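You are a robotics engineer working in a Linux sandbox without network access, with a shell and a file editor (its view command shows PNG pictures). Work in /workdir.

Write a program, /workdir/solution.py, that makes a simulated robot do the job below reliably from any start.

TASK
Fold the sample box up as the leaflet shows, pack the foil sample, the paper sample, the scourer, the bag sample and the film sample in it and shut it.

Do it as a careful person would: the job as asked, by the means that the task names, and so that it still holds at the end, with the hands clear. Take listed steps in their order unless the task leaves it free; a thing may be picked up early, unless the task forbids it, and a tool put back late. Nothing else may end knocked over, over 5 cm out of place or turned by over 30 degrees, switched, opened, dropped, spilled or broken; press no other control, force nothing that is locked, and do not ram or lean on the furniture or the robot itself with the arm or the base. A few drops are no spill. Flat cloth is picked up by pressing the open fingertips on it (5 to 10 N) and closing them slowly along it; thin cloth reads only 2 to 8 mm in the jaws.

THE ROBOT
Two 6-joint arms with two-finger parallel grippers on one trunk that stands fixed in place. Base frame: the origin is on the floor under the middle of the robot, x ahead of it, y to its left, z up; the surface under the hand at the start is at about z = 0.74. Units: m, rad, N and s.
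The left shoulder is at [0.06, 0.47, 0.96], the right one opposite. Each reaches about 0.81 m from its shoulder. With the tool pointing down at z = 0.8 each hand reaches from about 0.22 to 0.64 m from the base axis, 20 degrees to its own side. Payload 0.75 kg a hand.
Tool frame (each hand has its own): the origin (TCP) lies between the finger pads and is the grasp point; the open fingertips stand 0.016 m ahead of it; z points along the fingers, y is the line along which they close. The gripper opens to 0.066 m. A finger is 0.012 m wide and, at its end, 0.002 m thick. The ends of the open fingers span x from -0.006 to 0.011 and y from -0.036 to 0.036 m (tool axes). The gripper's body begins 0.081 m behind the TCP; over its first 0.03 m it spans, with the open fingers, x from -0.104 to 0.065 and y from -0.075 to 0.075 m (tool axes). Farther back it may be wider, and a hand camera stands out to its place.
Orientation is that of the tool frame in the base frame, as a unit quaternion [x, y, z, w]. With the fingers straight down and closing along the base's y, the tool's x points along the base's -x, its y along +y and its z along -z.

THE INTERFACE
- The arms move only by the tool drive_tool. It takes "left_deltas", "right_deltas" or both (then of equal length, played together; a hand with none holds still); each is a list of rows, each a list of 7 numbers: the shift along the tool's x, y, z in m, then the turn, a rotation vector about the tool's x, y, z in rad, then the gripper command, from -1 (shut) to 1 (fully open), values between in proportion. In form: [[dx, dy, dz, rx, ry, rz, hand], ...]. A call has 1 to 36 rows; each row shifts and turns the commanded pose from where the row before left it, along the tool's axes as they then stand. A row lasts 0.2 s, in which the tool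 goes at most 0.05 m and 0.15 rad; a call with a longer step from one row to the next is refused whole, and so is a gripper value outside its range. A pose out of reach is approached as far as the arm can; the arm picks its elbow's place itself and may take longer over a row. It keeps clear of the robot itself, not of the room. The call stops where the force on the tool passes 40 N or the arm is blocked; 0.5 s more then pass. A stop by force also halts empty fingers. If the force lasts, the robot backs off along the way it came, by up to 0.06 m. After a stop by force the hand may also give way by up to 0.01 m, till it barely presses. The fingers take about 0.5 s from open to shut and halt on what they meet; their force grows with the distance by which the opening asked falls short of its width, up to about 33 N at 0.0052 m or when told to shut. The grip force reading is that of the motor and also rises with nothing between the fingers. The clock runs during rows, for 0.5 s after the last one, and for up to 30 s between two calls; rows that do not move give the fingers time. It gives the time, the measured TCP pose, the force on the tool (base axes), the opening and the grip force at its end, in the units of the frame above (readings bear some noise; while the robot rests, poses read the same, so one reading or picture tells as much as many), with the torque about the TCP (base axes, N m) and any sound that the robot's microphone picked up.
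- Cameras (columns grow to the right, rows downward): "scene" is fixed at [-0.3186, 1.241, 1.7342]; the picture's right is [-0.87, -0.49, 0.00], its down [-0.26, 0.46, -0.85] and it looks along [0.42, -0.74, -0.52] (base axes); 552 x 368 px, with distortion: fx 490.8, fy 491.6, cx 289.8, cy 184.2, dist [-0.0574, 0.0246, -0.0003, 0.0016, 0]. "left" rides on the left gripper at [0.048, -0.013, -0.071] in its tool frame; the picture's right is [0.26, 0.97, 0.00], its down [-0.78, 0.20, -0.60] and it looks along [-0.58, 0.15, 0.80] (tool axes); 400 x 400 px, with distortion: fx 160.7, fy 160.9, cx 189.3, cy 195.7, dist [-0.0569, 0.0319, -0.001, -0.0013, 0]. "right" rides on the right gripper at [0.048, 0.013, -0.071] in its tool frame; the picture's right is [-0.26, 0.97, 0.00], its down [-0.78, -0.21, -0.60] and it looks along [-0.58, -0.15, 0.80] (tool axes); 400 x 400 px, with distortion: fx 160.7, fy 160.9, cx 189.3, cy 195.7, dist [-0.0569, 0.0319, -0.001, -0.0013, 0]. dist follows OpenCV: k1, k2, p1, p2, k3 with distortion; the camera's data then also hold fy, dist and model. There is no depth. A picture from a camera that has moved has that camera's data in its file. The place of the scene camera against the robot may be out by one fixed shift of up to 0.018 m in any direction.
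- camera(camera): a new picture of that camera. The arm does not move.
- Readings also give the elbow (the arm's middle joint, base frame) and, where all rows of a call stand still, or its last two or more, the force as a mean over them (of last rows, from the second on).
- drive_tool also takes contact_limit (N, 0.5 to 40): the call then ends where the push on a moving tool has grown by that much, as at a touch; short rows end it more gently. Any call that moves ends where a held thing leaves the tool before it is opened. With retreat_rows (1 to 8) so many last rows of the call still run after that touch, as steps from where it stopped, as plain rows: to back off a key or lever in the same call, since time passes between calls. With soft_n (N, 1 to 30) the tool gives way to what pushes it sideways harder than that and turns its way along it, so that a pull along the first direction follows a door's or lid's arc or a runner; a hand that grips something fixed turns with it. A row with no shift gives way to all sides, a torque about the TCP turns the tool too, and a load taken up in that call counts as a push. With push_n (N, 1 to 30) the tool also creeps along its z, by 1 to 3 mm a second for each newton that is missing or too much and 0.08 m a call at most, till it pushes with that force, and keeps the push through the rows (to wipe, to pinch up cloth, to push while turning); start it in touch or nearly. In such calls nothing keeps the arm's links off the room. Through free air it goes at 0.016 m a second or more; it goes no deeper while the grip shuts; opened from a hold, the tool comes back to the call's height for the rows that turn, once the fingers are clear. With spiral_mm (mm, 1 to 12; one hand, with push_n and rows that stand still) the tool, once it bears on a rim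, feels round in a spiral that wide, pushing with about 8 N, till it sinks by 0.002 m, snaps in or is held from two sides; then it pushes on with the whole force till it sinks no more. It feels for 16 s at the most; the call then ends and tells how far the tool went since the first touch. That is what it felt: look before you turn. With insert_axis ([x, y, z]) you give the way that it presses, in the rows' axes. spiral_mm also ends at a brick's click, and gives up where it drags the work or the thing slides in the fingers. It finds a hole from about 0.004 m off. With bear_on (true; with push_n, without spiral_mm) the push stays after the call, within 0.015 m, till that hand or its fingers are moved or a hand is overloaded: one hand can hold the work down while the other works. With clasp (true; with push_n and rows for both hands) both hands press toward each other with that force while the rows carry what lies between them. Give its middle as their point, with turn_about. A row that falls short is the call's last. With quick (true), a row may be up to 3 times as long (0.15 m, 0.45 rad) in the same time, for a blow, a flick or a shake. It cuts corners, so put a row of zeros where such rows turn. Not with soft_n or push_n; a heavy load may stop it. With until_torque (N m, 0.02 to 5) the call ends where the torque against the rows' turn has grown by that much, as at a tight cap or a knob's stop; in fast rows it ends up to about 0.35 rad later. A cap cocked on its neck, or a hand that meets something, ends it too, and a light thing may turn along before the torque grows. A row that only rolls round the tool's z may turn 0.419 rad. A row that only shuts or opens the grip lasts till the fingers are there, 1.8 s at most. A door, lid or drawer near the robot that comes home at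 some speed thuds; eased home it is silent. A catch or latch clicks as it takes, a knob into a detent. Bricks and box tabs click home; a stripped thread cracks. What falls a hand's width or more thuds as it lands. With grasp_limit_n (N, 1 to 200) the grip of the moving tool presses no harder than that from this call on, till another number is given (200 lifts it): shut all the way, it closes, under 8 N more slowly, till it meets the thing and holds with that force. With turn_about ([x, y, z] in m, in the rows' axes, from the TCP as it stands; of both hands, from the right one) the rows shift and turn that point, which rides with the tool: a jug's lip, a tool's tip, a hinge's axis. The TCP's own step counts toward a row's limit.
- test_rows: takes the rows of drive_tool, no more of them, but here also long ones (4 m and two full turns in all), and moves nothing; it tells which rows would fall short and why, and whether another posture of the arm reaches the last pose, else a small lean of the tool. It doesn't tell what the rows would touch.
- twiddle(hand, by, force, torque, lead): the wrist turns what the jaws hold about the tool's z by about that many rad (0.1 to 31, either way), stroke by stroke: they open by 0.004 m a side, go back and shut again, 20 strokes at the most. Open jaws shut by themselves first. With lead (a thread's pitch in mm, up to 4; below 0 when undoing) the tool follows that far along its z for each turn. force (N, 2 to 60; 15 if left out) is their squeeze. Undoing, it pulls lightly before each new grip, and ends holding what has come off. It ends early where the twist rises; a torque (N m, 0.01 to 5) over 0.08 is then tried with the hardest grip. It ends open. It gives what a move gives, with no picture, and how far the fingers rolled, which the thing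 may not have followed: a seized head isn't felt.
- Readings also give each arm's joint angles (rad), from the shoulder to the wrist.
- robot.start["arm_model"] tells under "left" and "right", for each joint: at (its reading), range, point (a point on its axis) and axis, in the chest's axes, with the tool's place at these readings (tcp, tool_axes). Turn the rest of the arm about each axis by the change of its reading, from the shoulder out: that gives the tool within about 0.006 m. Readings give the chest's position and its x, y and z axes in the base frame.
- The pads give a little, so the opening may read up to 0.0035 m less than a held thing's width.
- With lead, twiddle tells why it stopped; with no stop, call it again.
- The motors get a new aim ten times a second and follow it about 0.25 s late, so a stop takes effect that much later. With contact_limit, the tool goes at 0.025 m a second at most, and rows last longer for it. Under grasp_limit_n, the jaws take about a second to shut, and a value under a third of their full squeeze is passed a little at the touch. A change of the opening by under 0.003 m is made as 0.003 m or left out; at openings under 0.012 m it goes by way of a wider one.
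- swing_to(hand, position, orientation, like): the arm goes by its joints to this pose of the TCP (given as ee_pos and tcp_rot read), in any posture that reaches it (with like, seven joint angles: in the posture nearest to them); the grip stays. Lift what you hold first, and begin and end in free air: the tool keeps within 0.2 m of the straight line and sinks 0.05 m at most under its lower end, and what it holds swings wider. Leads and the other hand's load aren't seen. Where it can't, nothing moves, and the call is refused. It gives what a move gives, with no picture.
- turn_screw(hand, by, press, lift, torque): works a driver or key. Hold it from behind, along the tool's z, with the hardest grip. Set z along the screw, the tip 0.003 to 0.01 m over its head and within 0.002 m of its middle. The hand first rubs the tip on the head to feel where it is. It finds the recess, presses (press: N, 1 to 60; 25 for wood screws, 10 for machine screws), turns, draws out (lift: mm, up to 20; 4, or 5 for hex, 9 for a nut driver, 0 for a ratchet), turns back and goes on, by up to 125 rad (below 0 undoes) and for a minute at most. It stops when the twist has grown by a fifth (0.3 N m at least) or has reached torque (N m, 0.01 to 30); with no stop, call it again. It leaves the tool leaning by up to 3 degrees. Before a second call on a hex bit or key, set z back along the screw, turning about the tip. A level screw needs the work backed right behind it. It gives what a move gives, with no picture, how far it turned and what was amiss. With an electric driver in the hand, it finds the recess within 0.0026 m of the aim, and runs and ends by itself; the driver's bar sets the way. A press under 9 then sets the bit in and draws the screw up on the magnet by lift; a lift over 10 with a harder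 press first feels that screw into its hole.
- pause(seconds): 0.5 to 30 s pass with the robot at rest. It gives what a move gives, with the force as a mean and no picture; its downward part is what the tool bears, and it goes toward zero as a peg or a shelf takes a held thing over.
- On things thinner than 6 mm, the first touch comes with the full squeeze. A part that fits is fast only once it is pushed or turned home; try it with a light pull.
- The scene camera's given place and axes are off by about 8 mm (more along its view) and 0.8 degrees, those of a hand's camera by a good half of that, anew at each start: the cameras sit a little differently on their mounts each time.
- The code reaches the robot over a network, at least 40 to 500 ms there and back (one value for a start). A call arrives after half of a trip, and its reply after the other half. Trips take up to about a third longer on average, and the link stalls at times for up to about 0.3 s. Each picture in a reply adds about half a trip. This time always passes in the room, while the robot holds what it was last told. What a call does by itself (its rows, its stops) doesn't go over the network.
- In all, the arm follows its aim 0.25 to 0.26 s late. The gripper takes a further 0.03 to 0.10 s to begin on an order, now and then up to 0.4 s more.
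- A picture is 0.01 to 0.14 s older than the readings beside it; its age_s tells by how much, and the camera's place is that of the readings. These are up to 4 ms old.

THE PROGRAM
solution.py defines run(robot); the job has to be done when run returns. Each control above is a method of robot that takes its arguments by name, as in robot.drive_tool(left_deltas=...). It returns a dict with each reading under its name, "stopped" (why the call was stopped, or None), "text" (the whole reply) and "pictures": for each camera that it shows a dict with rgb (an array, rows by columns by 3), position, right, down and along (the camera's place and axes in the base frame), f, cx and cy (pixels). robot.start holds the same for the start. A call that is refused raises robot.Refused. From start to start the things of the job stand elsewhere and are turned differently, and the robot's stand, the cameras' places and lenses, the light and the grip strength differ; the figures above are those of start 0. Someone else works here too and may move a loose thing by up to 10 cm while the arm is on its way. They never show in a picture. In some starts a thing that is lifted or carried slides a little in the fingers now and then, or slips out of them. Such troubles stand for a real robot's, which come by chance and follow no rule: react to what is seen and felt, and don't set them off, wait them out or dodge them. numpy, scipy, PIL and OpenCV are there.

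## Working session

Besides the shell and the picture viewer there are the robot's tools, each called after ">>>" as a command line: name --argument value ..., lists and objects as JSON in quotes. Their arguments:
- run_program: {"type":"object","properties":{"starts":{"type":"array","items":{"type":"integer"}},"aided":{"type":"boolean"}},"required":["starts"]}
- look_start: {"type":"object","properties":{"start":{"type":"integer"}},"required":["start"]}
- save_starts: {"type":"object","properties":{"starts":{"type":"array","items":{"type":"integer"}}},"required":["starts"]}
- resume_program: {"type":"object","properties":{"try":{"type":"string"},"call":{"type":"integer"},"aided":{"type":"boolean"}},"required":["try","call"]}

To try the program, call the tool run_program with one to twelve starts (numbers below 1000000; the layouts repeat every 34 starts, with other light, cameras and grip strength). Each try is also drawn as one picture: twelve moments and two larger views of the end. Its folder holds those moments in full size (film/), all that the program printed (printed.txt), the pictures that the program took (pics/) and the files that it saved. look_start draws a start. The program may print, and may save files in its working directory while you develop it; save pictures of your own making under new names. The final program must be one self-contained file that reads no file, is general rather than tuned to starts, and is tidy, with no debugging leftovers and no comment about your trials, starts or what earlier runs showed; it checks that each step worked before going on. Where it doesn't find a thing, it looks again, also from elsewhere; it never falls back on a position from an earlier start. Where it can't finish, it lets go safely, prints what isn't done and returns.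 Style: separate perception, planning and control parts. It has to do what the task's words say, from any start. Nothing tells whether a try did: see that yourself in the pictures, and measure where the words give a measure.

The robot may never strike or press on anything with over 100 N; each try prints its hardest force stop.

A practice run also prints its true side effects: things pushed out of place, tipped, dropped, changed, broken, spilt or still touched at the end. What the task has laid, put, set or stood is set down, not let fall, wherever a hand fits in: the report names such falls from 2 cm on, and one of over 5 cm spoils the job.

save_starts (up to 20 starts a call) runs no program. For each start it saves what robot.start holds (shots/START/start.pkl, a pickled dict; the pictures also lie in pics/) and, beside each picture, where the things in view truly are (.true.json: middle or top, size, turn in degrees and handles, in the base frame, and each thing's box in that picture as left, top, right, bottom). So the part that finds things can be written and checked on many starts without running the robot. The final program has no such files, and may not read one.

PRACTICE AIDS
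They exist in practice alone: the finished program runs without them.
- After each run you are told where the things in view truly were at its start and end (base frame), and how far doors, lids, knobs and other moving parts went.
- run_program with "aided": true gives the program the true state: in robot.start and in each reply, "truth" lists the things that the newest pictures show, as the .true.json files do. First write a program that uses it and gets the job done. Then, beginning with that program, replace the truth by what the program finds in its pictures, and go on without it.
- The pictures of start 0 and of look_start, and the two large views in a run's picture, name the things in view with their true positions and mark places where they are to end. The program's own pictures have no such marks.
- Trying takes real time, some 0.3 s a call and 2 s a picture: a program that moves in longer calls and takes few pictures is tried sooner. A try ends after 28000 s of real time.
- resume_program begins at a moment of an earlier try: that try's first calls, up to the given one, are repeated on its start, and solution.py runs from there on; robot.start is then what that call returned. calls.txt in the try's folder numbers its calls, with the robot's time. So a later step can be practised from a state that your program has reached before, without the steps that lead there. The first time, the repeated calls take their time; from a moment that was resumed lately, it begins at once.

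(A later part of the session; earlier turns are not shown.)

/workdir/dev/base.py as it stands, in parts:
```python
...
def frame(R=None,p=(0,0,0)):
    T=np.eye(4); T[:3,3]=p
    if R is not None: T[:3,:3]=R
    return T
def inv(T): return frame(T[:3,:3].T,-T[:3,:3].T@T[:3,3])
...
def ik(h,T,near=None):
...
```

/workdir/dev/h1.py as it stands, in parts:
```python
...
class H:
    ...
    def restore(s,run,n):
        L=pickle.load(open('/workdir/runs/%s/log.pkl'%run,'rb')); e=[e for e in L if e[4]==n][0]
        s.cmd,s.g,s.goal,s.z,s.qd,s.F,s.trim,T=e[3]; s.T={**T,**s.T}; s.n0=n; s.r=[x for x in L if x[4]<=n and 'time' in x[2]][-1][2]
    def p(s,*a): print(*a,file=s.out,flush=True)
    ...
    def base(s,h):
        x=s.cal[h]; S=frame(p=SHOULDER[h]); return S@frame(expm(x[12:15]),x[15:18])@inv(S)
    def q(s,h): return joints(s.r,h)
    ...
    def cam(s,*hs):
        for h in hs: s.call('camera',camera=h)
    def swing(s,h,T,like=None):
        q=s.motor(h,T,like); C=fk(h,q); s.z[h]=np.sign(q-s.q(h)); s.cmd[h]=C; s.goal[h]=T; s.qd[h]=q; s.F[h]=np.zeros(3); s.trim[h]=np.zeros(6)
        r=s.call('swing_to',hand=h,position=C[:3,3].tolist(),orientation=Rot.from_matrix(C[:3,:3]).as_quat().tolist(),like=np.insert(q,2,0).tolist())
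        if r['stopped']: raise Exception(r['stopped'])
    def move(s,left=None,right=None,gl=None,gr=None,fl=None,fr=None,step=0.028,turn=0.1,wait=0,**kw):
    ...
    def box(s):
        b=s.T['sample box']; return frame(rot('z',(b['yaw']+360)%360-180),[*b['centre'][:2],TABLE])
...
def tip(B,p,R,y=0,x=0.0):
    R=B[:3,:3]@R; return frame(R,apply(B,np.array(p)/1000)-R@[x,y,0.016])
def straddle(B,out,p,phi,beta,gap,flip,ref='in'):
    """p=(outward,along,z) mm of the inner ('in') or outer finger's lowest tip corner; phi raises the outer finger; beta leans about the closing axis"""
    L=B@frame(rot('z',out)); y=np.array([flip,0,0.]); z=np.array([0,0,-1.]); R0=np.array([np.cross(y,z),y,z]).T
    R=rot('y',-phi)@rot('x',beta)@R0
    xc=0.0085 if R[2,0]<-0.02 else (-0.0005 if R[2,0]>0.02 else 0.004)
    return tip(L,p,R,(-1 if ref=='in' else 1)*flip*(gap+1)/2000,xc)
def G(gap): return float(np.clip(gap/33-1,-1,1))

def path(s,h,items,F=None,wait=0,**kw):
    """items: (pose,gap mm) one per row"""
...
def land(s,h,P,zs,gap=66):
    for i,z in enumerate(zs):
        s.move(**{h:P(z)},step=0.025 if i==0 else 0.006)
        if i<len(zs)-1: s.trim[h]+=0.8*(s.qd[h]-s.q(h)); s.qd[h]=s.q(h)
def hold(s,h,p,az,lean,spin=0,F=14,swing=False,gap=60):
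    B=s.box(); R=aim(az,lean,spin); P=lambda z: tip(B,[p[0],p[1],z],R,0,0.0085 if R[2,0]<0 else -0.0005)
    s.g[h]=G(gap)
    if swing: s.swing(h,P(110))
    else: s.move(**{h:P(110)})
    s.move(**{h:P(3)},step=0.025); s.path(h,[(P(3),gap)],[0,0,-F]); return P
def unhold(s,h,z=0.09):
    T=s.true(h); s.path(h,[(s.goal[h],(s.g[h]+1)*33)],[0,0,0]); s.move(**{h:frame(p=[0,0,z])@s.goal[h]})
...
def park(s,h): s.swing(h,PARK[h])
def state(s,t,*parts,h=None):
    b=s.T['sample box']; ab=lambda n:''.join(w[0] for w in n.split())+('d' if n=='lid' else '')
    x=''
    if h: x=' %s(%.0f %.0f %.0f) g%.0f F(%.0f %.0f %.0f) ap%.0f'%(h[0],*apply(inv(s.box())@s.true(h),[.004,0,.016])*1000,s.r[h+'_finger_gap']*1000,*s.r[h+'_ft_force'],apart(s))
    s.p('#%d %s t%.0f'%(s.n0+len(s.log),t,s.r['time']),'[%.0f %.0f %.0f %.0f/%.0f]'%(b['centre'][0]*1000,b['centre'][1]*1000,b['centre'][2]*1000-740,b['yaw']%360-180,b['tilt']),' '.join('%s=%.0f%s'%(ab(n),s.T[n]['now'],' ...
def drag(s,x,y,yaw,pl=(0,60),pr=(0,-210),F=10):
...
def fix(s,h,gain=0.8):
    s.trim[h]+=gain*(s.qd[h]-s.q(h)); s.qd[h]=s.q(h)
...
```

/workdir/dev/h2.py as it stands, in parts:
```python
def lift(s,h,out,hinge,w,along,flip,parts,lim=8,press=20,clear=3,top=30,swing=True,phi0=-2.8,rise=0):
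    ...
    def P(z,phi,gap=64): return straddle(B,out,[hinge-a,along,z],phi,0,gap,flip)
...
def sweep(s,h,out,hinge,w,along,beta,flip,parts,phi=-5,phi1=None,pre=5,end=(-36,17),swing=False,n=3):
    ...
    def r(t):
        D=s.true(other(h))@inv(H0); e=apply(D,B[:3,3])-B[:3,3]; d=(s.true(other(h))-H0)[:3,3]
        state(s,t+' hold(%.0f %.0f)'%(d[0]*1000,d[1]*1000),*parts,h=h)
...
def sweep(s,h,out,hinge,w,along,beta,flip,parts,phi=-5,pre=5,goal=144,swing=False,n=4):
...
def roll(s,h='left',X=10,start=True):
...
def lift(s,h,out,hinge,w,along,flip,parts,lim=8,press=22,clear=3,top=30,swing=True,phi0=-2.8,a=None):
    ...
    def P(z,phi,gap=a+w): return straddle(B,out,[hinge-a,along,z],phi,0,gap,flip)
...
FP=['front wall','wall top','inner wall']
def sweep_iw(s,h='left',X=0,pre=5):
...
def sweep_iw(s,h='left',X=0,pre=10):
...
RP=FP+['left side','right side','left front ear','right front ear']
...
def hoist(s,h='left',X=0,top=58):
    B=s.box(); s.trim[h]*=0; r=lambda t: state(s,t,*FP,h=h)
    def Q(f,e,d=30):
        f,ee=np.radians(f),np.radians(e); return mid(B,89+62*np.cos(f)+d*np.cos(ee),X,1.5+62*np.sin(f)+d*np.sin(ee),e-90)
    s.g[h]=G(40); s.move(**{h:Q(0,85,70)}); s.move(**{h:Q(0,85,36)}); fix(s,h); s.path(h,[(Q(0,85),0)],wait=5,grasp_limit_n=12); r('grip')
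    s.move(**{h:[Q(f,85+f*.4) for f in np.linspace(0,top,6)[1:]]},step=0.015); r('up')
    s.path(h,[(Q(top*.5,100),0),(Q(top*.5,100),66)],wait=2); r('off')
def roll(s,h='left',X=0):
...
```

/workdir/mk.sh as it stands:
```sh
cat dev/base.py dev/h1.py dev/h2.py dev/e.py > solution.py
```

```bash
cd /workdir; ls runs/037_start8 runs/035_start8; for r in 035 036 037 038 047; do echo == $r; f=$(ls runs/${r}_start8/*.py 2>/dev/null | head -1); [ -n "$f" ] && sed -n '/^def exp/,$p' $f | head -14 | cut -c1-220; head -8 runs/${r}_start8/out.txt | cut -c1-200; done
```

```text
runs/035_start8:
calls.txt
film
film.png
log.pkl
out.txt
pics
printed.txt
solution.py

runs/037_start8:
calls.txt
film
film.png
log.pkl
out.txt
pics
printed.txt
solution.py
== 035
def expm(w): return cv2.Rodrigues(np.asarray(w,float))[0]
def logm(R): return Rot.from_matrix(R).as_rotvec()
def frame(R=None,p=(0,0,0)):
    T=np.eye(4); T[:3,3]=p
    if R is not None: T[:3,:3]=R
    return T
def inv(T): return frame(T[:3,:3].T,-T[:3,:3].T@T[:3,3])
def apply(T,P): return np.asarray(P)@T[:3,:3].T+T[:3,3]
DOWN=np.diag([-1.,1,-1])
SIGN={'left':-1,'right':1}
SHOULDER={'left':np.array([0.06,0.47,0.96]),'right':np.array([0.06,-0.47,0.96])}
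UPPER=np.array([0.05955,0,0.3]); FORE=0.3; HAND=0.1998
LIM=np.array([[-3.054,3.054],[-1.815,1.2217],[0.035,3.106],[-3.054,3.054],[-1.8326,2.199],[-3.054,3.054]])
def _ry(a): c,s=np.cos(a),np.sin(a); return np.array([[c,0,s],[0,1,0],[-s,0,c]])
#6 drag t8 [379 29 1 0/0] 
#7 drag t10 [376 29 1 0/0] 
#8 drag t11 [373 30 1 0/0] 
#10 drag t14 [373 30 2 0/0] 
#17 shut t25 [373 30 2 0/0] ls=0 lfe=0 l(132 115 1) g62 F(19 -16 13) ap354
#18 phi15 t28 [372 30 2 1/0] ls=12 lfe=9 l(130 115 10) g62 F(19 -12 12) ap341
#19 phi30 t30 [373 28 5 2/3] ls=26 lfe=15 l(126 116 17) g60 F(13 -9 15) ap332
#20 phi48 t32 [373 29 12 2/7] ls=44 lfe=18 l(120 117 22) g54 F(12 -4 18) ap331
== 036
def expm(w): return cv2.Rodrigues(np.asarray(w,float))[0]
def logm(R): return Rot.from_matrix(R).as_rotvec()
def frame(R=None,p=(0,0,0)):
    T=np.eye(4); T[:3,3]=p
    if R is not None: T[:3,:3]=R
    return T
def inv(T): return frame(T[:3,:3].T,-T[:3,:3].T@T[:3,3])
def apply(T,P): return np.asarray(P)@T[:3,:3].T+T[:3,3]
DOWN=np.diag([-1.,1,-1])
SIGN={'left':-1,'right':1}
SHOULDER={'left':np.array([0.06,0.47,0.96]),'right':np.array([0.06,-0.47,0.96])}
UPPER=np.array([0.05955,0,0.3]); FORE=0.3; HAND=0.1998
LIM=np.array([[-3.054,3.054],[-1.815,1.2217],[0.035,3.106],[-3.054,3.054],[-1.8326,2.199],[-3.054,3.054]])
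def _ry(a): c,s=np.cos(a),np.sin(a); return np.array([[c,0,s],[0,1,0],[-s,0,c]])
#30 60 t49 [362 35 1 -1/0] ls=51 lfe=2 l(110 59 33) g66 F(25 -10 -7) ap99
#31 140 t51 [361 35 1 0/0] ls=125 lfe=1 l(56 55 37) g66 F(22 -10 -7) ap60
#32 end t52 [361 35 1 0/0] ls=136 lfe=-2 l(51 52 31) g66 F(10 1 14) ap51
#33 end t54 [361 35 1 0/0] ls=141 lfe=-11 l(48 52 29) g66 F(-4 9 16) ap49
#34 end t55 [361 35 1 0/0] ls=145 lfe=-21 l(48 51 28) g66 F(-10 15 20) ap49
#35 off t57 [361 35 1 0/0] ls=79 lfe=-8 l(95 53 87) g66 F(-4 1 -9) ap82
#38 down t62 [361 35 1 0/0] lfe=-2 ls=79 l(170 123 17) g66 F(-2 1 5) ap175
#39 90 t64 [360 33 4 0/2] lfe=18 ls=115 l(130 108 22) g64 F(-5 24 8) ap124
== 037
def expm(w): return cv2.Rodrigues(np.asarray(w,float))[0]
def logm(R): return Rot.from_matrix(R).as_rotvec()
def frame(R=None,p=(0,0,0)):
    T=np.eye(4); T[:3,3]=p
    if R is not None: T[:3,:3]=R
    return T
def inv(T): return frame(T[:3,:3].T,-T[:3,:3].T@T[:3,3])
def apply(T,P): return np.asarray(P)@T[:3,:3].T+T[:3,3]
DOWN=np.diag([-1.,1,-1])
SIGN={'left':-1,'right':1}
SHOULDER={'left':np.array([0.06,0.47,0.96]),'right':np.array([0.06,-0.47,0.96])}
UPPER=np.array([0.05955,0,0.3]); FORE=0.3; HAND=0.1998
LIM=np.array([[-3.054,3.054],[-1.815,1.2217],[0.035,3.106],[-3.054,3.054],[-1.8326,2.199],[-3.054,3.054]])
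def _ry(a): c,s=np.cos(a),np.sin(a); return np.array([[c,0,s],[0,1,0],[-s,0,c]])
#39 down t63 [361 35 1 0/0] lfe=-8 ls=79 l(98 129 11) g66 F(2 -1 6) ap115
#40 90 t65 [361 35 1 0/0] lfe=95 ls=79 l(32 87 10) g66 F(-12 10 6) ap37
#41 110 t66 [361 35 1 0/0] lfe=115 ls=76 l(34 72 11) g66 F(-12 12 4) ap31
#42 back t68 [361 35 1 0/0] lfe=57 ls=75 l(102 141 11) g66 F(-15 7 4) ap126
#43 90 t70 [361 34 1 0/0] lfe=96 ls=75 l(99 87 11) g66 F(-16 11 4) ap94
#44 130 t71 [361 34 1 0/0] lfe=132 ls=71 l(108 58 10) g66 F(-16 11 5) ap93
#45 crimp t73 [361 34 1 0/0] lfe=148 ls=80 l(100 47 12) g35 F(11 -7 -1) ap83
#47 off t76 [361 34 1 0/0] lfe=79 ls=78 l(97 109 100) g66 F(-3 0 -9) ap117
== 038
def expm(w): return cv2.Rodrigues(np.asarray(w,float))[0]
def logm(R): return Rot.from_matrix(R).as_rotvec()
def frame(R=None,p=(0,0,0)):
    T=np.eye(4); T[:3,3]=p
    if R is not None: T[:3,:3]=R
    return T
def inv(T): return frame(T[:3,:3].T,-T[:3,:3].T@T[:3,3])
def apply(T,P): return np.asarray(P)@T[:3,:3].T+T[:3,3]
DOWN=np.diag([-1.,1,-1])
SIGN={'left':-1,'right':1}
SHOULDER={'left':np.array([0.06,0.47,0.96]),'right':np.array([0.06,-0.47,0.96])}
UPPER=np.array([0.05955,0,0.3]); FORE=0.3; HAND=0.1998
LIM=np.array([[-3.054,3.054],[-1.815,1.2217],[0.035,3.106],[-3.054,3.054],[-1.8326,2.199],[-3.054,3.054]])
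def _ry(a): c,s=np.cos(a),np.sin(a); return np.array([[c,0,s],[0,1,0],[-s,0,c]])
#74 drag t117 [414 31 1 -2/0] 
#75 drag t118 [420 30 1 -3/0] 
#77 drag t121 [420 30 2 -3/0] 
#84 shut t132 [419 30 2 -3/0] rs=0 rfe=1 l(-132 115 1) g60 F(3 -8 18) ap327
#85 phi15 t135 [417 31 2 -5/0] rs=12 rfe=10 l(-130 117 9) g59 F(-14 6 16) ap323
#86 phi30 t137 [421 32 2 -6/0] rs=24 rfe=14 l(-126 116 16) g58 F(-19 7 22) ap323
#87 phi48 t139 [425 33 3 -6/1] rs=40 rfe=16 l(-122 118 21) g56 F(-23 8 28) ap329
STOP stopped in row 2 (left hand): the force on the tool passed its limit at 40 N (the readings are from after the stop); the commanded pose is now the measured one []
== 047
def expm(w): return cv2.Rodrigues(np.asarray(w,float))[0]
def logm(R): return Rot.from_matrix(R).as_rotvec()
def frame(R=None,p=(0,0,0)):
    T=np.eye(4); T[:3,3]=p
    if R is not None: T[:3,:3]=R
    return T
def inv(T): return frame(T[:3,:3].T,-T[:3,:3].T@T[:3,3])
def apply(T,P): return np.asarray(P)@T[:3,:3].T+T[:3,3]
DOWN=np.diag([-1.,1,-1])
SIGN={'left':-1,'right':1}
SHOULDER={'left':np.array([0.06,0.47,0.96]),'right':np.array([0.06,-0.47,0.96])}
UPPER=np.array([0.05955,0,0.3]); FORE=0.3; HAND=0.1998
LIM=np.array([[-3.054,3.054],[-1.815,1.2217],[0.035,3.106],[-3.054,3.054],[-1.8326,2.199],[-3.054,3.054]])
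def _ry(a): c,s=np.cos(a),np.sin(a); return np.array([[c,0,s],[0,1,0],[-s,0,c]])
#87 63.7 | 15: g50.8/0 0/1 F17 t136 [417 32 2 -3/0] rs=0 rfe=1
#96 57.8 | 15: g57.0/7 18/1 F23 | 30: g54.0/5 34/1 F23 | 39: g52.7/4 42/1 F27 t153 [418 33 1 -3/0] rs=17 rfe=1
#102 down hold(-0 -0) t163 [418 33 1 -3/0] rs=17 rfe=1 l(-139 46 6) g66 F(-1 0 6) ap96
#103 in hold(-0 -0) t164 [418 33 1 -3/0] rs=16 rfe=1 l(-126 46 4) g66 F(-12 14 6) ap87
#104 60 hold(1 -1) t167 [419 32 1 -3/0] rs=46 rfe=1 l(-112 46 28) g66 F(-19 14 5) ap81
#105 140 hold(1 -1) t169 [420 32 1 -3/0] rs=136 rfe=-1 l(-46 46 35) g66 F(-19 14 6) ap29
#106 end hold(2 -2) t170 [420 31 1 -3/0] rs=144 rfe=-19 l(-40 46 30) g66 F(-20 18 19) ap28
#107 end hold(2 -2) t171 [420 31 1 -3/0] rs=151 rfe=-41 l(-38 46 26) g66 F(-18 17 20) ap29
```

```bash
cd /workdir; for r in 036 041 042 043 044 045 046 047; do echo == $r; sed -n '/^def exp(s)/,$p' runs/${r}_start8/solution.py | head -9 | cut -c1-200; grep "|" runs/${r}_start8/out.txt | cut -c1-190 | head -5; done
```

```text
== 036
def exp(s):
    s.restore('035_start8',22); s.cam('scene')
    hold(s,'right',(-40,-55),90,24,swing=True,F=16)
    sweep(s,'left',0,109,55.4,60,-24,1,['left side','left front ear'])
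    ear(s,'left',1,1,1,'left front ear','left side')
    unhold(s,'right'); park(s,'right')
    hold(s,'left',(-30,50),-90,24,swing=True,F=16)
    ear(s,'right',1,-1,-1,'left back ear','left side',swing=True)
    unhold(s,'left'); s.cam('scene'); state(s,'done','left side','left front ear','left back ear')
== 041
def exp(s):
    s.restore('038_start8',77); s.cam('scene'); park(s,'left')
    hold(s,'right',(40,-45),70,24,swing=True,F=18)
    a=('left',180,109,55.4,-60)
    edge(s,*a,24,-1,['right side'],N=6,swing=True)
    edge(s,*a,24,-1,['right side'],N=11)
    edge(s,*a,10,-1,['right side'],N=11,phi=0)
    edge(s,*a,24,-1,['right side'],N=11,top=(5,10,15,20,30))
N 6 phi -5 b 24 dn u61.5 z-0.2 0.0 F8,11 | in u54.8 z-0.2 0.0 F17,6 | a3 u54.4 z0.3 0.0 F6,-3 | a6 u54.0 z0.9 0.0 F4,-10 | a9 u52.1 z4.1 -0.0 F1,-9 | a12 u47.1 z8.1 -0.0 F3,-9 [11. -5.]
N 11 phi -5 b 24 dn u60.7 z-0.4 0.0 F6,9 | in u40.5 z4.8 -0.0 F10,6 | a3 u40.4 z4.7 -0.0 F4,-5 | a6 u39.3 z5.9 -0.0 F2,-7 | a9 u39.2 z7.6 0.0 F-0,-10 | a12 u38.1 z11.5 0.0 F-3,-11 [16. -3.]
N 11 phi 0 b 10 dn u59.9 z2.3 0.0 F-0,13 | in u32.8 z6.7 0.0 F12,4 | a3 u30.6 z7.7 0.0 F-5,-6 | a6 u31.1 z7.7 0.0 F-2,-9 | a9 u31.5 z9.0 0.0 F-5,-9 | a12 u31.8 z11.6 0.0 F-4,-10 [8. 0.]
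N 11 phi -5 b 24 dn u59.3 z-0.0 0.0 F14,9 | in u34.4 z9.7 0.0 F15,6 | a5 u34.6 z9.5 0.0 F-1,-10 | a10 u35.2 z12.1 0.0 F1,-10 | a15 u34.4 z16.4 0.0 F3,-10 | a20 u35.0 z21.3 0.0 F3,-10 | a30 u
== 042
def exp(s):
    s.restore('038_start8',77); s.cam('scene')
    park(s,'right')
    lift(s,'left',180,109,53.6,-112,-1,['right side','right front ear'])
    hold(s,'right',(20,-45),70,24,swing=True,F=18)
    sweep(s,'left',180,109,55.4,-60,24,-1,['right side','right front ear'])
    if s.T['right side']['now']<60: return
    ear(s,'left',-1,1,-1,'right front ear','right side')
    unhold(s,'right'); park(s,'right')
#90 59.7 | 15: g54.8/4 9/11 F20 | 30: g54.3/3 17/21 F24 | 39: g54.3/2 23/25 F23 t142 [437 38 2 -8/0] rs=5 rfe=6
== 043
def exp(s):
    h='left'; D=[]
    s.g[h]=-1
    B=s.box()
    for az,lean in ((-55,35),(35,30),(-55,0)):
        R=aim(az,lean,0); P=lambda z:tip(B,[0,20,z],R,0,0.004)
        s.swing(h,P(60)); s.move(left=P(12)); s.move(left=P(3),step=0.005)
        C0=s.cmd[h].copy(); q0=ik(h,C0,s.q(h))
        seq=[(0,0,-k) for k in (4,8,12,16,20)]+[(x,y,-20) for x,y in ((4,0),(0,0),(-4,0),(0,0),(0,4),(0,0),(0,-4),(0,0))]+[(0,0,-k) for k in (16,12,8,4,0)]
== 044
def exp(s):
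    s.restore('038_start8',77); s.cam('scene')
    park(s,'right')
    lift(s,'left',180,109,53.6,-112,-1,['right side','right front ear'],top=45)
    hold(s,'right',(20,-45),70,24,swing=True,F=18)
    sweep(s,'left',180,109,55.4,-60,24,-1,['right side','right front ear'])
    if s.T['right side']['now']<60: return
    ear(s,'left',-1,1,-1,'right front ear','right side')
    unhold(s,'right'); park(s,'right')
#90 58.6 | 15: g58.3/5 11/14 F17 | 30: g54.3/4 22/20 F20 | 45: g36.2/0 5/10 F21 t143 [432 30 60 -4/11] rs=5 rfe=4
#145 61.8 | 15: g60.8/6 -0/11/10 F23 | 30: g55.6/9 -0/21/14 F23 | 33: g55.6/7 -0/21/17 F26 t234 [447 28 2 -5/0] fw=-0 wt=5 iw=1
== 045
def exp(s):
    s.restore('038_start8',77); s.cam('scene')
    park(s,'right')
    lift(s,'left',180,109,53.6,-112,-1,['right side','right front ear'],top=30)
    hold(s,'right',(55,-30),85,28,swing=True,F=20,gap=50)
    sweep(s,'left',180,109,55.4,-50,8,-1,['right side','right front ear'],phi=-25,phi1=-10,swing=True)
    s.cam('scene')
    if s.T['right side']['now']<70: return
    unhold(s,'right',.03); hold(s,'right',(-40,-58),80,24,F=20,gap=40)
#88 58.3 | 15: g57.8/6 12/12 F15 | 30: g49.7/0 4/3 F19 t140 [420 30 2 -4/0] rs=4 rfe=3
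== 046
def exp(s):
    s.restore('045_start8',88); s.cam('scene'); P=['right side','right front ear']
    for i in range(3):
        lift(s,'left',180,109,53.6,-112,-1,P,top=39,swing=False,lim=9)
        if s.T[P[0]]['now']>12: break
    hold(s,'right',(55,-30),85,28,swing=True,F=20,gap=50)
    sweep(s,'left',180,109,55.4,-50,10,-1,P,phi=-5,swing=False)
    s.cam('scene')
    if s.T['right side']['now']<70: return
#98 58.3 | 15: g57.2/8 19/13 F17 | 30: g53.2/5 31/18 F22 | 39: g51.6/4 38/19 F26 t155 [434 26 61 -5/11] rs=11 rfe=1
#105 57.0 | 15: g50.0/0 7/9 F18 t167 [449 25 55 -5/9] rs=7 rfe=2
#112 52.7 | 15: g49.1/0 11/9 F20 t178 [465 25 56 -4/8] rs=7 rfe=1
== 047
def exp(s):
    s.restore('038_start8',77); s.cam('scene'); P=['right side','right front ear']
    park(s,'right')
    for i in range(4):
        lift(s,'left',180,109,55.4,-55,-1,P,top=30 if i==0 else 39,swing=i==0,lim=8,press=22)
        if s.T[P[0]]['now']>12: break
    if s.T[P[0]]['now']<10: return
    hold(s,'right',(55,-30),85,28,swing=True,F=20,gap=50)
    sweep(s,'left',180,109,55.4,-50,10,-1,P,phi=-5,swing=False)
#87 63.7 | 15: g50.8/0 0/1 F17 t136 [417 32 2 -3/0] rs=0 rfe=1
#96 57.8 | 15: g57.0/7 18/1 F23 | 30: g54.0/5 34/1 F23 | 39: g52.7/4 42/1 F27 t153 [418 33 1 -3/0] rs=17 rfe=1
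```

```bash
cd /workdir; cat >> dev/h2.py <<'EOF'
def twist(s,h,sx,sy,part,side,rad=42,z=38,top=160,lean=12,swing=True):
    B=s.box(); s.trim[h]*=0; r=lambda t: state(s,t,part,side,h=h)
    a0=s.T[part]['now']; t0=np.radians(s.T[side]['now'])
    D=lambda a: np.array([-sx*np.sin(np.radians(a)),sy*np.cos(np.radians(a)),0])
    def Q(a,z,flip,u=0,a1=-15):
        d=D(max(a,a1)); c,n=np.cos(np.radians(lean)),np.sin(np.radians(lean)); zz=np.array([0,0,-c])+n*d; x=flip*(c*d+[0,0,n]); R=np.array([x,np.cross(zz,x),zz]).T
        return tip(B,np.array([sx*(109+u),sy*85.6,z])+rad*D(a),R,0,0.004)
    def worst(flip):
        qs=[ik(h,inv(s.base(h))@Q(a,z,flip)) for a in np.linspace(a0,top,20)]
        if any(q is None for q in qs): return -1
        q6=np.unwrap([q[5] for q in qs]); return 3.054-np.abs(q6-s.cal[h][5]).max()
    flip=1 if worst(1)>0.1 else -1; s.p('flip',flip,round(worst(1),2),round(worst(-1),2))
    u=z*np.cos(t0); s.g[h]=G(40)
    if swing: s.swing(h,Q(a0,90,flip,u))
    else: s.move(**{h:Q(a0,90,flip,u)})
    land(s,h,lambda zz:Q(a0,zz,flip,u),(62,z))
    s.path(h,[(Q(a0,z,flip,u),0)],wait=3,grasp_limit_n=30); r('grip')
    for a1,a2 in ((a0,120),(120,top)):
        s.move(**{h:[Q(a,z,flip) for a in np.linspace(a1,a2,int((a2-a1)/7.5)+2)[1:]]},turn=0.14); r('%d'%a2)
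        fix(s,h,0.5)
    s.move(**{h:[Q(a,z,flip) for a in np.linspace(top,90,10)[1:]]},turn=0.14)
    s.trim[h]*=0; s.path(h,[(Q(90,z,flip),30)],wait=2); s.move(**{h:Q(90,90,flip)}); r('off')
EOF
cat > dev/e.py <<'EOF'
def exp(s):
    s.cam('scene'); P=['left side','left front ear']
    drag(s,0.335,0.025,0,pl=(20,60),pr=(20,-210)); park(s,'right')
    for i in range(3):
        lift(s,'left',0,109,55.4,62,1,P,top=39,swing=i==0)
        if s.T[P[0]]['now']>12: break
    hold(s,'right',(-30,-45),90,26,swing=True,F=20,gap=50)
    sweep(s,'left',0,109,55.4,55,-20,1,P,goal=163); s.cam('scene')
    twist(s,'left',1,1,P[1],P[0])
    unhold(s,'right'); park(s,'right')
    hold(s,'left',(-30,45),-90,26,swing=True,F=14,gap=50)
    twist(s,'right',1,-1,'left back ear',P[0])
    unhold(s,'left'); park(s,'left'); s.cam('scene'); state(s,'done',*P,'left back ear')
EOF
sh mk.sh; python3 dev/dry.py 0.435 0.021 1; grep -h "flip\|ap[0-9-][0-9 ]\?$" tmp/dry/out.txt | cut -c1-150
```

```text
dry ok 129
#53 60 a66 t75 [335 25 1 0/0] ls=0 lfe=0 l(102 44 57) g66 F(1 -1 -0) ap71
#54 140 a133 t77 [335 25 1 0/0] ls=0 lfe=0 l(44 48 41) g66 F(1 -1 -0) ap44
#55 end a-174 t78 [335 25 1 0/0] ls=0 lfe=0 l(29 56 3) g66 F(1 -1 -0) ap26
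#56 end a141 t79 [335 25 1 0/0] ls=0 lfe=0 l(39 47 37) g66 F(1 -1 -0) ap38
#57 end a-177 t80 [335 25 1 0/0] ls=0 lfe=0 l(29 55 5) g66 F(1 -1 -0) ap26
#58 end a140 t80 [335 25 1 0/0] ls=0 lfe=0 l(39 46 37) g66 F(1 -1 -0) ap38
#59 off a80 t82 [335 25 1 0/0] ls=0 lfe=0 l(97 46 117) g66 F(1 -1 -0) ap73
flip 1 1.13 -2.03
#65 120 t93 [335 25 1 0/0] lfe=0 ls=0 l(79 60 60) g60 F(1 -1 -0) ap54
#66 160 t95 [335 25 1 0/0] lfe=0 ls=0 l(96 43 49) g60 F(1 -1 -0) ap70
#69 off t99 [335 25 1 0/0] lfe=0 ls=0 l(72 79 116) g30 F(1 -1 -0) ap86
flip 1 1.06 -2.1
#80 120 t118 [335 25 1 0/0] lbe=0 ls=0 r(80 -60 63) g60 F(-1 1 1) ap51
#81 160 t120 [335 25 1 0/0] lbe=0 ls=0 r(97 -42 51) g60 F(-1 1 1) ap67
#84 off t125 [335 25 1 0/0] lbe=0 ls=0 r(71 -79 120) g30 F(-1 1 1) ap81
```

>>> run_program --starts '[8]' --aided true

```text
start 8: the program ran to its end; ended at 111 s after 63 calls; force stops 0; side effects: none; picture: runs/059_start8/film.png
truly, at the start (base frame, m): sample box middle [0.435, 0.021, 0.741], turned -179.0 degrees; foil sample middle [0.352, 0.297, 0.751], turned -5.0 degrees; sample box inside top [0.435, 0.019, 0.743], turned -179.0 degrees; paper sample middle [0.37, 0.386, 0.751], turned -163.0 degrees; scourer middle [0.618, -0.522, 0.751], turned 153.0 degrees; bag sample middle [0.338, -0.469, 0.753], turned 20.0 degrees; film sample middle [0.549, -0.414, 0.753], turned 32.0 degrees; sample box lid flap middle [0.439, -0.315, 0.741], turned to 0.0 degrees (shut 90.0, open 0.0); sample box lid middle [0.437, -0.208, 0.741], turned to 0.0 degrees (shut 90.0, open 0.0); sample box left lid wing middle [0.563, -0.21, 0.741], turned to 0.0 degrees (shut 90.0, open 0.0); sample box right lid wing middle [0.311, -0.213, 0.741], turned to 0.0 degrees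 (shut 90.0, open 0.0); sample box right side middle [0.298, 0.019, 0.741], turned to 0.0 degrees (shut 90.0, open 0.0); sample box right front ear middle [0.297, 0.134, 0.741], turned to -0.0 degrees (shut 90.0, open 0.0); sample box back wall middle [0.436, -0.096, 0.741], turned to -0.0 degrees (shut 90.0, open 0.0); sample box front wall middle [0.433, 0.137, 0.741], turned to -0.0 degrees (shut 90.0, open 0.0); sample box right back ear middle [0.3, -0.096, 0.741], turned to 0.0 degrees (shut 90.0, open 0.0)
truly, at the end (base frame, m): sample box middle [0.343, 0.026, 0.742], turned -179.0 degrees; foil sample middle [0.352, 0.297, 0.751], turned -5.0 degrees; sample box inside top [0.343, 0.024, 0.743], turned -179.0 degrees; paper sample middle [0.37, 0.386, 0.751], turned -163.0 degrees; scourer middle [0.618, -0.522, 0.751], turned 153.0 degrees; bag sample middle [0.338, -0.469, 0.753], turned 20.0 degrees; film sample middle [0.549, -0.414, 0.753], turned 32.0 degrees; sample box left back ear middle [0.426, -0.063, 0.77], turned to 80.5 degrees (shut 90.0, open 0.0); sample box left side middle [0.453, 0.028, 0.769], turned to 88.4 degrees (shut 90.0, open 0.0); sample box back wall middle [0.346, -0.091, 0.741], turned to -0.0 degrees (shut 90.0, open 0.0); sample box left lid wing middle [0.474, -0.203, 0.742], turned to 0.0 degrees (shut 90.0, open 0.0); sample box left front ear middle [0.422, 0.118, 0.77], turned to 81.3 degrees (shut 90.0, open 0.0); sample box lid middle [0.348, -0.202, 0.741], turned to -0.0 degrees (shut 90.0, open 0.0); sample box right back ear middle [0.209, -0.092, 0.742], turned to 0.0 degrees (shut 90.0, open 0.0); sample box front wall middle [0.34, 0.143, 0.742], turned to 0.0 degrees (shut 90.0, open 0.0); sample box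 right side middle [0.206, 0.023, 0.742], turned to 0.0 degrees (shut 90.0, open 0.0)
truly, parts that move: sample box lid flap turns from 90 (shut) to 0 (open) degrees: 0 at the start, 0 to 0 on the way, 0 at the end; sample box lid turns from 90 (shut) to 0 (open) degrees: 0 at the start, 0 to 0 on the way, -0 at the end; sample box left lid wing turns from 90 (shut) to 0 (open) degrees: 0 at the start, 0 to 0 on the way, 0 at the end; sample box right lid wing turns from 90 (shut) to 0 (open) degrees: 0 at the start, 0 to 0.1 on the way, 0.1 at the end; sample box right side turns from 90 (shut) to 0 (open) degrees: 0 at the start, 0 to 0 on the way, 0 at the end; sample box right front ear turns from 90 (shut) to 0 (open) degrees: -0 at the start, -0 to -0 on the way, 0 at the end; sample box back wall turns from 90 (shut) to 0 (open) degrees: -0 at the start, -0 to -0 on the way, -0 at the end; sample box front wall turns from 90 (shut) to 0 (open) degrees: -0 at the start, -0 to -0 on the way, 0 at the end
```

```bash
cd /workdir; cut -c1-200 runs/059_start8/out.txt
```

```text
#6 drag t9 [352 24 1 0/0] 
#7 drag t10 [350 23 1 -1/0] 
#9 drag t13 [348 24 2 -1/0] 
#21 A-8.2 | g62.4/6 A-8.7 | 15: g61.3/7 A-8.2 20/0 F28 | 30: g59.7/6 A-8.0 36/0 F25 | 39: g49.1/0 A-4.2 18/0 F13 t35 [344 24 1 0/0] ls=18 lfe=0
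#28 60 a54 t47 [343 25 1 1/0] ls=59 lfe=0 l(105 51 38) g66 F(23 -14 -7) ap73
#29 140 a133 t49 [343 25 1 1/0] ls=133 lfe=0 l(50 51 37) g66 F(17 -12 -5) ap37
#30 end a142 t50 [343 25 1 1/0] ls=141 lfe=-12 l(45 49 32) g66 F(12 1 14) ap31
#31 end a147 t51 [343 25 1 1/0] ls=146 lfe=-23 l(43 49 29) g66 F(12 3 18) ap28
#32 end a152 t53 [343 25 1 1/0] ls=150 lfe=-38 l(41 49 27) g66 F(-2 16 21) ap26
#33 end a162 t54 [343 25 1 1/0] ls=160 lfe=-76 l(38 50 20) g66 F(8 10 19) ap23
#34 off a83 t56 [343 25 1 1/0] ls=88 lfe=-36 l(90 49 86) g66 F(-1 1 -9) ap62
flip 1 1.12 -2.04
#39 grip t63 [345 23 1 0/0] lfe=-23 ls=85 l(131 122 37) g4 F(2 -2 8) ap63
#40 120 t68 [344 25 1 1/0] lfe=119 ls=90 l(72 62 39) g2 F(13 -13 -9) ap47
#41 160 t71 [343 25 1 1/0] lfe=155 ls=89 l(93 44 39) g2 F(16 -15 -4) ap64
#44 off t76 [343 25 1 1/0] lfe=81 ls=88 l(66 87 88) g30 F(-2 1 -8) ap68
flip 1 1.07 -2.08
#54 grip t93 [345 27 1 3/0] lbe=-22 ls=84 r(127 -126 34) g4 F(1 0 7) ap62
#55 120 t98 [343 26 1 2/0] lbe=120 ls=90 r(72 -66 36) g2 F(25 25 -6) ap51
#56 160 t101 [343 26 1 1/0] lbe=154 ls=87 r(92 -48 37) g3 F(24 19 -5) ap66
#59 off t106 [343 26 1 1/0] lbe=80 ls=88 r(66 -86 87) g30 F(3 2 -8) ap68
#63 done t111 [343 26 2 1/0] ls=88 lfe=81 lbe=80
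```

```bash
cd /workdir; cat > dev/e.py <<'EOF'
def exp(s):
    s.restore('059_start8',63); s.cam('scene'); P=['right side','right front ear']
    drag(s,0.42,0.03,-3,pl=(-20,30),pr=(0,-210)); park(s,'right')
    for i in range(3):
        lift(s,'left',180,109,55.4,-55,-1,P,top=36,swing=i==0)
        if s.T[P[0]]['now']>12: break
    hold(s,'right',(45,-30),85,28,swing=True,F=20,gap=50)
    sweep(s,'left',180,109,55.4,-50,10,-1,P,goal=163); s.cam('scene')
    twist(s,'left',-1,1,P[1],P[0])
    unhold(s,'right'); park(s,'right')
    hold(s,'left',(25,35),-80,26,swing=True,F=14,gap=50)
    twist(s,'right',-1,-1,'right back ear',P[0])
    unhold(s,'left'); park(s,'right'); s.cam('scene'); state(s,'done',*P,'right back ear','left side','left front ear')
    for i in range(2):
        lift(s,'left',90,151,52.7,0,1,FP,top=45,swing=i==0,a=3,lim=9)
        if s.T[FP[2]]['now']>11: break
    s.move(left=frame(p=[0,0.06,0.03])@s.goal['left'])
    hold(s,'right',(0,-55),90,28,spin=180,swing=True,F=20,gap=4)
    state(s,'held',*FP)
    sweep_iw(s); hoist(s); roll(s)
EOF
sh mk.sh; python3 dev/dry.py 059_start8 63; grep -h "flip\|ap[0-9-][0-9 ]\?$" tmp/dry/out.txt | cut -c1-150 | awk '{print $2,$NF}' | tr '\n' ';'
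```

```text
dry ok 205
60 ap53;140 ap15;end ap13;off ap58;-1 0.42;120 ap21;160 ap64;off ap78;-1 0.3;120 ap3;160 ap46;off ap64;80 ap69;100 ap38;120 ap26;140 ap46;end ap41;end ap47;up ap66;70 ap79;85 ap77;88 ap70;A1 ap69;A2 ap42;A3 ap43;pinch ap53;open ap53;
```

```bash
cd /workdir; sed -i "s/hold(s,'right',(45,-30),85,28,swing=True,F=20,gap=50)/hold(s,'right',(55,-35),85,30,swing=True,F=20,gap=44)/; s/hold(s,'left',(25,35),-80,26,swing=True,F=14,gap=50)/hold(s,'left',(50,45),-85,28,swing=True,F=14,gap=40)/" dev/e.py; sh mk.sh; python3 dev/dry.py 059_start8 63; grep -h "flip\|ap[0-9-][0-9 ]\?$" tmp/dry/out.txt | cut -c1-150 | awk '{print $2,$NF}' | tr '\n' ';' | cut -c1-150
```

```text
dry ok 205
60 ap66;140 ap29;end ap27;off ap72;-1 0.42;120 ap32;160 ap72;off ap91;-1 0.3;120 ap25;160 ap66;off ap90;80 ap69;100 ap38;120 ap26;140 ap46;end ap41;en
```

>>> resume_program --try "runs/059_start8" --call 63 --aided true

```text
start 8: the program ran to its end; ended at 318 s after 116 calls; force stops 0; side effects: trial box is still touched; trial box inner is still touched; picture: runs/060_start8/film.png
truly, at the start (base frame, m): sample box middle [0.435, 0.021, 0.741], turned -179.0 degrees; foil sample middle [0.352, 0.297, 0.751], turned -5.0 degrees; sample box inside top [0.435, 0.019, 0.743], turned -179.0 degrees; paper sample middle [0.37, 0.386, 0.751], turned -163.0 degrees; scourer middle [0.618, -0.522, 0.751], turned 153.0 degrees; bag sample middle [0.338, -0.469, 0.753], turned 20.0 degrees; film sample middle [0.549, -0.414, 0.753], turned 32.0 degrees; sample box lid flap middle [0.439, -0.315, 0.741], turned to 0.0 degrees (shut 90.0, open 0.0); sample box lid middle [0.437, -0.208, 0.741], turned to 0.0 degrees (shut 90.0, open 0.0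); sample box left lid wing middle [0.563, -0.21, 0.741], turned to 0.0 degrees (shut 90.0, open 0.0); sample box right lid wing middle [0.311, -0.213, 0.741], turned to 0.0 degrees (shut 90.0, open 0.0); sample box right side middle [0.298, 0.019, 0.741], turned to 0.0 degrees (shut 90.0, open 0.0); sample box right front ear middle [0.297, 0.134, 0.741], turned to -0.0 degrees (shut 90.0, open 0.0); sample box back wall middle [0.436, -0.096, 0.741], turned to -0.0 degrees (shut 90.0, open 0.0); sample box front wall middle [0.433, 0.137, 0.741], turned to -0.0 degrees (shut 90.0, open 0.0); sample box right back ear middle [0.3, -0.096, 0.741], turned to 0.0 degrees (shut 90.0, open 0.0)
truly, at the end (base frame, m): sample box middle [0.416, 0.033, 0.741], turned 178.0 degrees; foil sample middle [0.352, 0.297, 0.751], turned -5.0 degrees; sample box inside top [0.416, 0.031, 0.743], turned 178.0 degrees; paper sample middle [0.37, 0.386, 0.751], turned -163.0 degrees; scourer middle [0.618, -0.522, 0.751], turned 153.0 degrees; film sample middle [0.549, -0.414, 0.753], turned 32.0 degrees; sample box wall top middle [0.418, 0.121, 0.8], turned to 17.1 degrees (shut 90.0, open 0.0); sample box inner wall middle [0.418, 0.103, 0.782], turned to 125.2 degrees (shut 90.0, open 0.0); sample box front wall middle [0.418, 0.122, 0.769], turned to 89.9 degrees (shut 90.0, open 0.0); sample box back wall middle [0.412, -0.084, 0.741], turned to 0.0 degrees (shut 90.0, open 0.0); sample box left front ear middle [0.5, 0.116, 0.771], turned to 89.6 degrees (shut 90.0, open 0.0); sample box right back ear middle [0.331, -0.055, 0.771], turned to 82.5 degrees (shut 90.0, open 0.0); sample box left back ear middle [0.495, -0.062, 0.771], turned to 76.0 degrees (shut 90.0, open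 0.0); sample box right front ear middle [0.337, 0.121, 0.771], turned to 89.6 degrees (shut 90.0, open 0.0); sample box right side middle [0.305, 0.036, 0.769], turned to 86.2 degrees (shut 90.0, open 0.0); sample box left side middle [0.527, 0.03, 0.769], turned to 86.2 degrees (shut 90.0, open 0.0)
truly, parts that move: sample box lid flap turns from 90 (shut) to 0 (open) degrees: 0 at the start, 0 to 0 on the way, 0 at the end; sample box lid turns from 90 (shut) to 0 (open) degrees: 0 at the start, 0 to 0 on the way, -0 at the end; sample box left lid wing turns from 90 (shut) to 0 (open) degrees: 0 at the start, 0 to 0 on the way, 0 at the end; sample box right lid wing turns from 90 (shut) to 0 (open) degrees: 0 at the start, 0 to 0.1 on the way, 0.1 at the end; sample box right side turns from 90 (shut) to 0 (open) degrees: 0 at the start, 0 to 159.5 on the way, 86.2 at the end; sample box right front ear turns from 90 (shut) to 0 (open) degrees: -0 at the start, -72.7 to 158.7 on the way, 89.6 at the end; sample box back wall turns from 90 (shut) to 0 (open) degrees: -0 at the start, -0 to 1.8 on the way, 0 at the end; sample box front wall turns from 90 (shut) to 0 (open) degrees: -0 at the start, -0.1 to 90.4 on the way, 89.9 at the end
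```

```bash
cd /workdir; cut -c1-170 runs/060_start8/out.txt
```

```text
#69 drag t121 [405 29 1 0/0] 
#70 drag t122 [412 29 1 0/0] 
#72 drag t125 [412 29 2 0/0] 
#83 A-8.4 | g64.0/4 A-8.4 | 15: g52.7/0 A-6.8 0/0 F18 | 30: g48.9/0 A-6.9 0/0 F19 t145 [409 31 2 0/0] rs=0 rfe=0
#93 A-8.3 | g59.1/7 A-5.2 | 15: g58.3/5 A-6.0 18/0 F19 | 30: g57.0/5 A-5.4 34/0 F22 | 36: g54.3/5 A-3.2 39/0 F26 t162 [410 31 2 -1/0] rs=15 rfe=0
#100 60 a38 t174 [413 30 1 -1/0] rs=45 rfe=0 l(-114 46 29) g66 F(-18 16 6) ap86
#101 140 a141 t176 [413 30 1 -1/0] rs=136 rfe=-2 l(-46 46 34) g66 F(-20 14 5) ap37
#102 end a151 t178 [415 29 1 -1/0] rs=145 rfe=-20 l(-42 46 29) g66 F(-25 20 20) ap36
#103 end a158 t179 [415 29 1 -1/0] rs=153 rfe=-46 l(-38 46 24) g66 F(-16 10 20) ap37
#104 end a164 t180 [415 29 1 -1/0] rs=160 rfe=-73 l(-36 46 20) g66 F(-8 -2 13) ap39
#105 off a83 t182 [415 29 1 -1/0] rs=86 rfe=-35 l(-93 49 86) g66 F(0 0 -9) ap70
flip -1 -0.37 0.12
#110 grip t191 [414 28 1 -1/0] rfe=-24 rs=84 l(-130 123 38) g4 F(7 -3 6) ap115
#111 120 t196 [414 29 1 -1/0] rfe=119 rs=90 l(-71 63 40) g2 F(-7 8 7) ap22
#112 160 t199 [414 29 1 -1/0] rfe=159 rs=90 l(-93 44 39) g2 F(-4 2 3) ap66
#115 off t204 [414 29 1 -1/0] rfe=82 rs=86 l(-66 88 89) g30 F(-1 2 -9) ap72
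flip -1 -0.25 0.07
#125 grip t223 [413 34 1 -3/0] rbe=-16 rs=84 r(-124 -128 37) g3 F(6 5 5) ap117
#126 120 t228 [415 31 2 -1/0] rbe=121 rs=90 r(-73 -64 38) g2 F(-10 -15 4) ap18
#127 160 t230 [416 31 2 -1/0] rbe=158 rs=89 r(-94 -47 39) g2 F(6 8 -7) ap59
#130 off t235 [416 31 2 -2/0] rbe=83 rs=87 r(-67 -89 88) g30 F(-1 -2 -8) ap70
#134 done t240 [415 32 2 -2/0] rs=87 rfe=82 rbe=83? ls=88 lfe=78
#145 A-3.1 | g52.4/5 A-2.1 | 15: g52.1/7 A-2.6 -0/5/12 F21 | 30: g51.6/7 A-3.4 -0/8/25 F25 | 45: g50.5/8 A-1.8 -0/8/40 F30 t261 [415 33 2 -1/0] fw=0 wt=-0 iw=16
#149 held t268 [416 34 1 -1/0] fw=0 wt=-0 iw=16
#153 45 t275 [416 34 1 -2/0] fw=1 wt=8 iw=31 l(-0 155 27) g66 F(-4 9 -8) ap115
#154 65 t277 [416 34 1 -2/0] fw=3 wt=13 iw=43 l(1 142 39) g66 F(-10 15 4) ap103
#155 80 t279 [416 34 1 -2/0] fw=2 wt=13 iw=68 l(3 124 34) g66 F(-13 16 5) ap66
#156 100 t280 [416 34 1 -2/0] fw=-0 wt=12 iw=89 l(2 111 27) g66 F(-14 19 4) ap38
#157 120 t282 [416 34 1 -2/0] fw=-0 wt=10 iw=110 l(3 101 22) g66 F(-14 18 7) ap28
#158 140 t283 [416 34 1 -2/0] fw=-0 wt=10 iw=134 l(3 90 19) g66 F(15 -13 -4) ap33
#159 end t284 [416 34 1 -2/0] fw=-0 wt=10 iw=148 l(3 86 15) g66 F(17 -13 -5) ap36
#160 end t285 [416 34 1 -2/0] fw=-0 wt=9 iw=151 l(0 82 16) g66 F(14 -7 -4) ap34
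#161 off t288 [416 34 1 -2/0] fw=0 wt=1 iw=81 l(-3 131 76) g66 F(-2 1 -8) ap104
#164 grip t292 [416 34 1 -2/0] fw=0 wt=0 iw=79 l(-1 154 29) g4 F(3 -1 5) ap115
#165 up t294 [416 33 4 -2/2] fw=47 wt=1 iw=61 l(-1 119 79) g2 F(-16 20 -1) ap48
#166 off t297 [416 33 1 -2/0] fw=20 wt=1 iw=73 l(-2 139 60) g66 F(16 -14 -6) ap78
#167 down t300 [416 33 1 -2/0] fw=20 wt=1 iw=73 ls=88? rs=85 lfe=81 rfe=82 l(1 127 29) g66 F(-11 7 7) ap136
#168 70 t303 [416 33 1 -2/0] fw=64 wt=1 iw=73 ls=88? rs=84 lfe=85 rfe=85 l(-1 82 59) g66 F(-1 6 -9) ap85
#169 85 t305 [416 33 2 -2/0] fw=82 wt=1 iw=73 ls=88? rs=83 lfe=88 rfe=88 l(-1 69 64) g66 F(-11 12 0) ap72
#170 88 t306 [416 33 1 -2/0] fw=88 wt=1 iw=73 ls=88? rs=83 lfe=89 rfe=89 l(-1 65 67) g66 F(-12 10 0) ap67
#172 A1 t309 [416 33 1 -2/0] fw=90 wt=2 iw=94 ls=88? rs=83 lfe=90 rfe=90 l(0 67 55) g42 F(-14 15 2) ap58
#173 A2 t310 [416 33 1 -2/0] fw=90 wt=7 iw=118 ls=88? rs=83 lfe=90 rfe=90 l(1 70 42) g35 F(-4 5 12) ap29
#175 A3 t313 [416 33 1 -2/0] fw=90 wt=14 iw=120 ls=88? rs=84 lfe=90 rfe=90 l(1 73 36) g31 F(3 -5 22) ap31
#177 pinch t316 [416 33 1 -2/0] fw=90 wt=24 iw=124 ls=88? rs=86 lfe=90 rfe=90 l(2 77 35) g21 F(3 -7 8) ap34
['time: 315.5']
#178 open t317 [416 33 1 -2/0] fw=90 wt=17 iw=125 ls=88? rs=86 lfe=90 rfe=90 l(2 77 35) g30 F(1 -2 4) ap34
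```

```bash
cd /workdir; cat >> dev/h2.py <<'EOF'
def tuck(s,h='left',X=0,R=46):
    B=s.box(); r=lambda t: state(s,t+' f%.0f'%s.r[h+'_grasp_force'],*RP,h=h)
    def Q(d,zb,cy=89,cz=63.5,less=0,dphi=0):
        d=np.radians(d); A=np.array([cy-R*np.cos(d)-1.5*np.sin(d),cz-R*np.sin(d)+1.5*np.cos(d)]); v=np.array([90.5,zb])-A
        g=np.hypot(*v); phi=np.degrees(np.arctan2(v[1],v[0]))+dphi
        return straddle(B,90,[91.5,X,zb],min(phi,6),0,g,1,'out'),max(g-less,0)
    s.path(h,[Q(-24,45),Q(-15,45),Q(-8,41),Q(0,36),Q(10,30),Q(20,23),Q(28,17,88,63)],grasp_limit_n=60); r('A1')
    fix(s,h,.6); s.path(h,[Q(35,13,87.5,63),Q(42,13,87,62.5,2),Q(50,13,86.5,62,3)],wait=1); r('A2')
    s.path(h,[Q(57,13,86,61.5,4),Q(65,13,85,60.5,5),Q(72,13,84,59.5,6)],wait=2); r('A3')
    s.path(h,[Q(80,13,83,58,8),Q(90,13,82.3,57,10)],wait=3); r('A4'); s.p([l for l in s.r['text'].split('\n') if not l.startswith(('left','right','chest'))])
    s.path(h,[(s.goal[h],0)],[0,0,-8],wait=3); r('A5')
    s.path(h,[(s.goal[h],24)],[0,0,0],wait=3); r('open'); s.cam('scene')
EOF
cat > dev/e.py <<'EOF'
def exp(s):
    s.restore('060_start8',170); s.cam('scene')
    tuck(s)
EOF
sh mk.sh; python3 dev/dry.py 060_start8 170
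```

```text
dry ok 9
```

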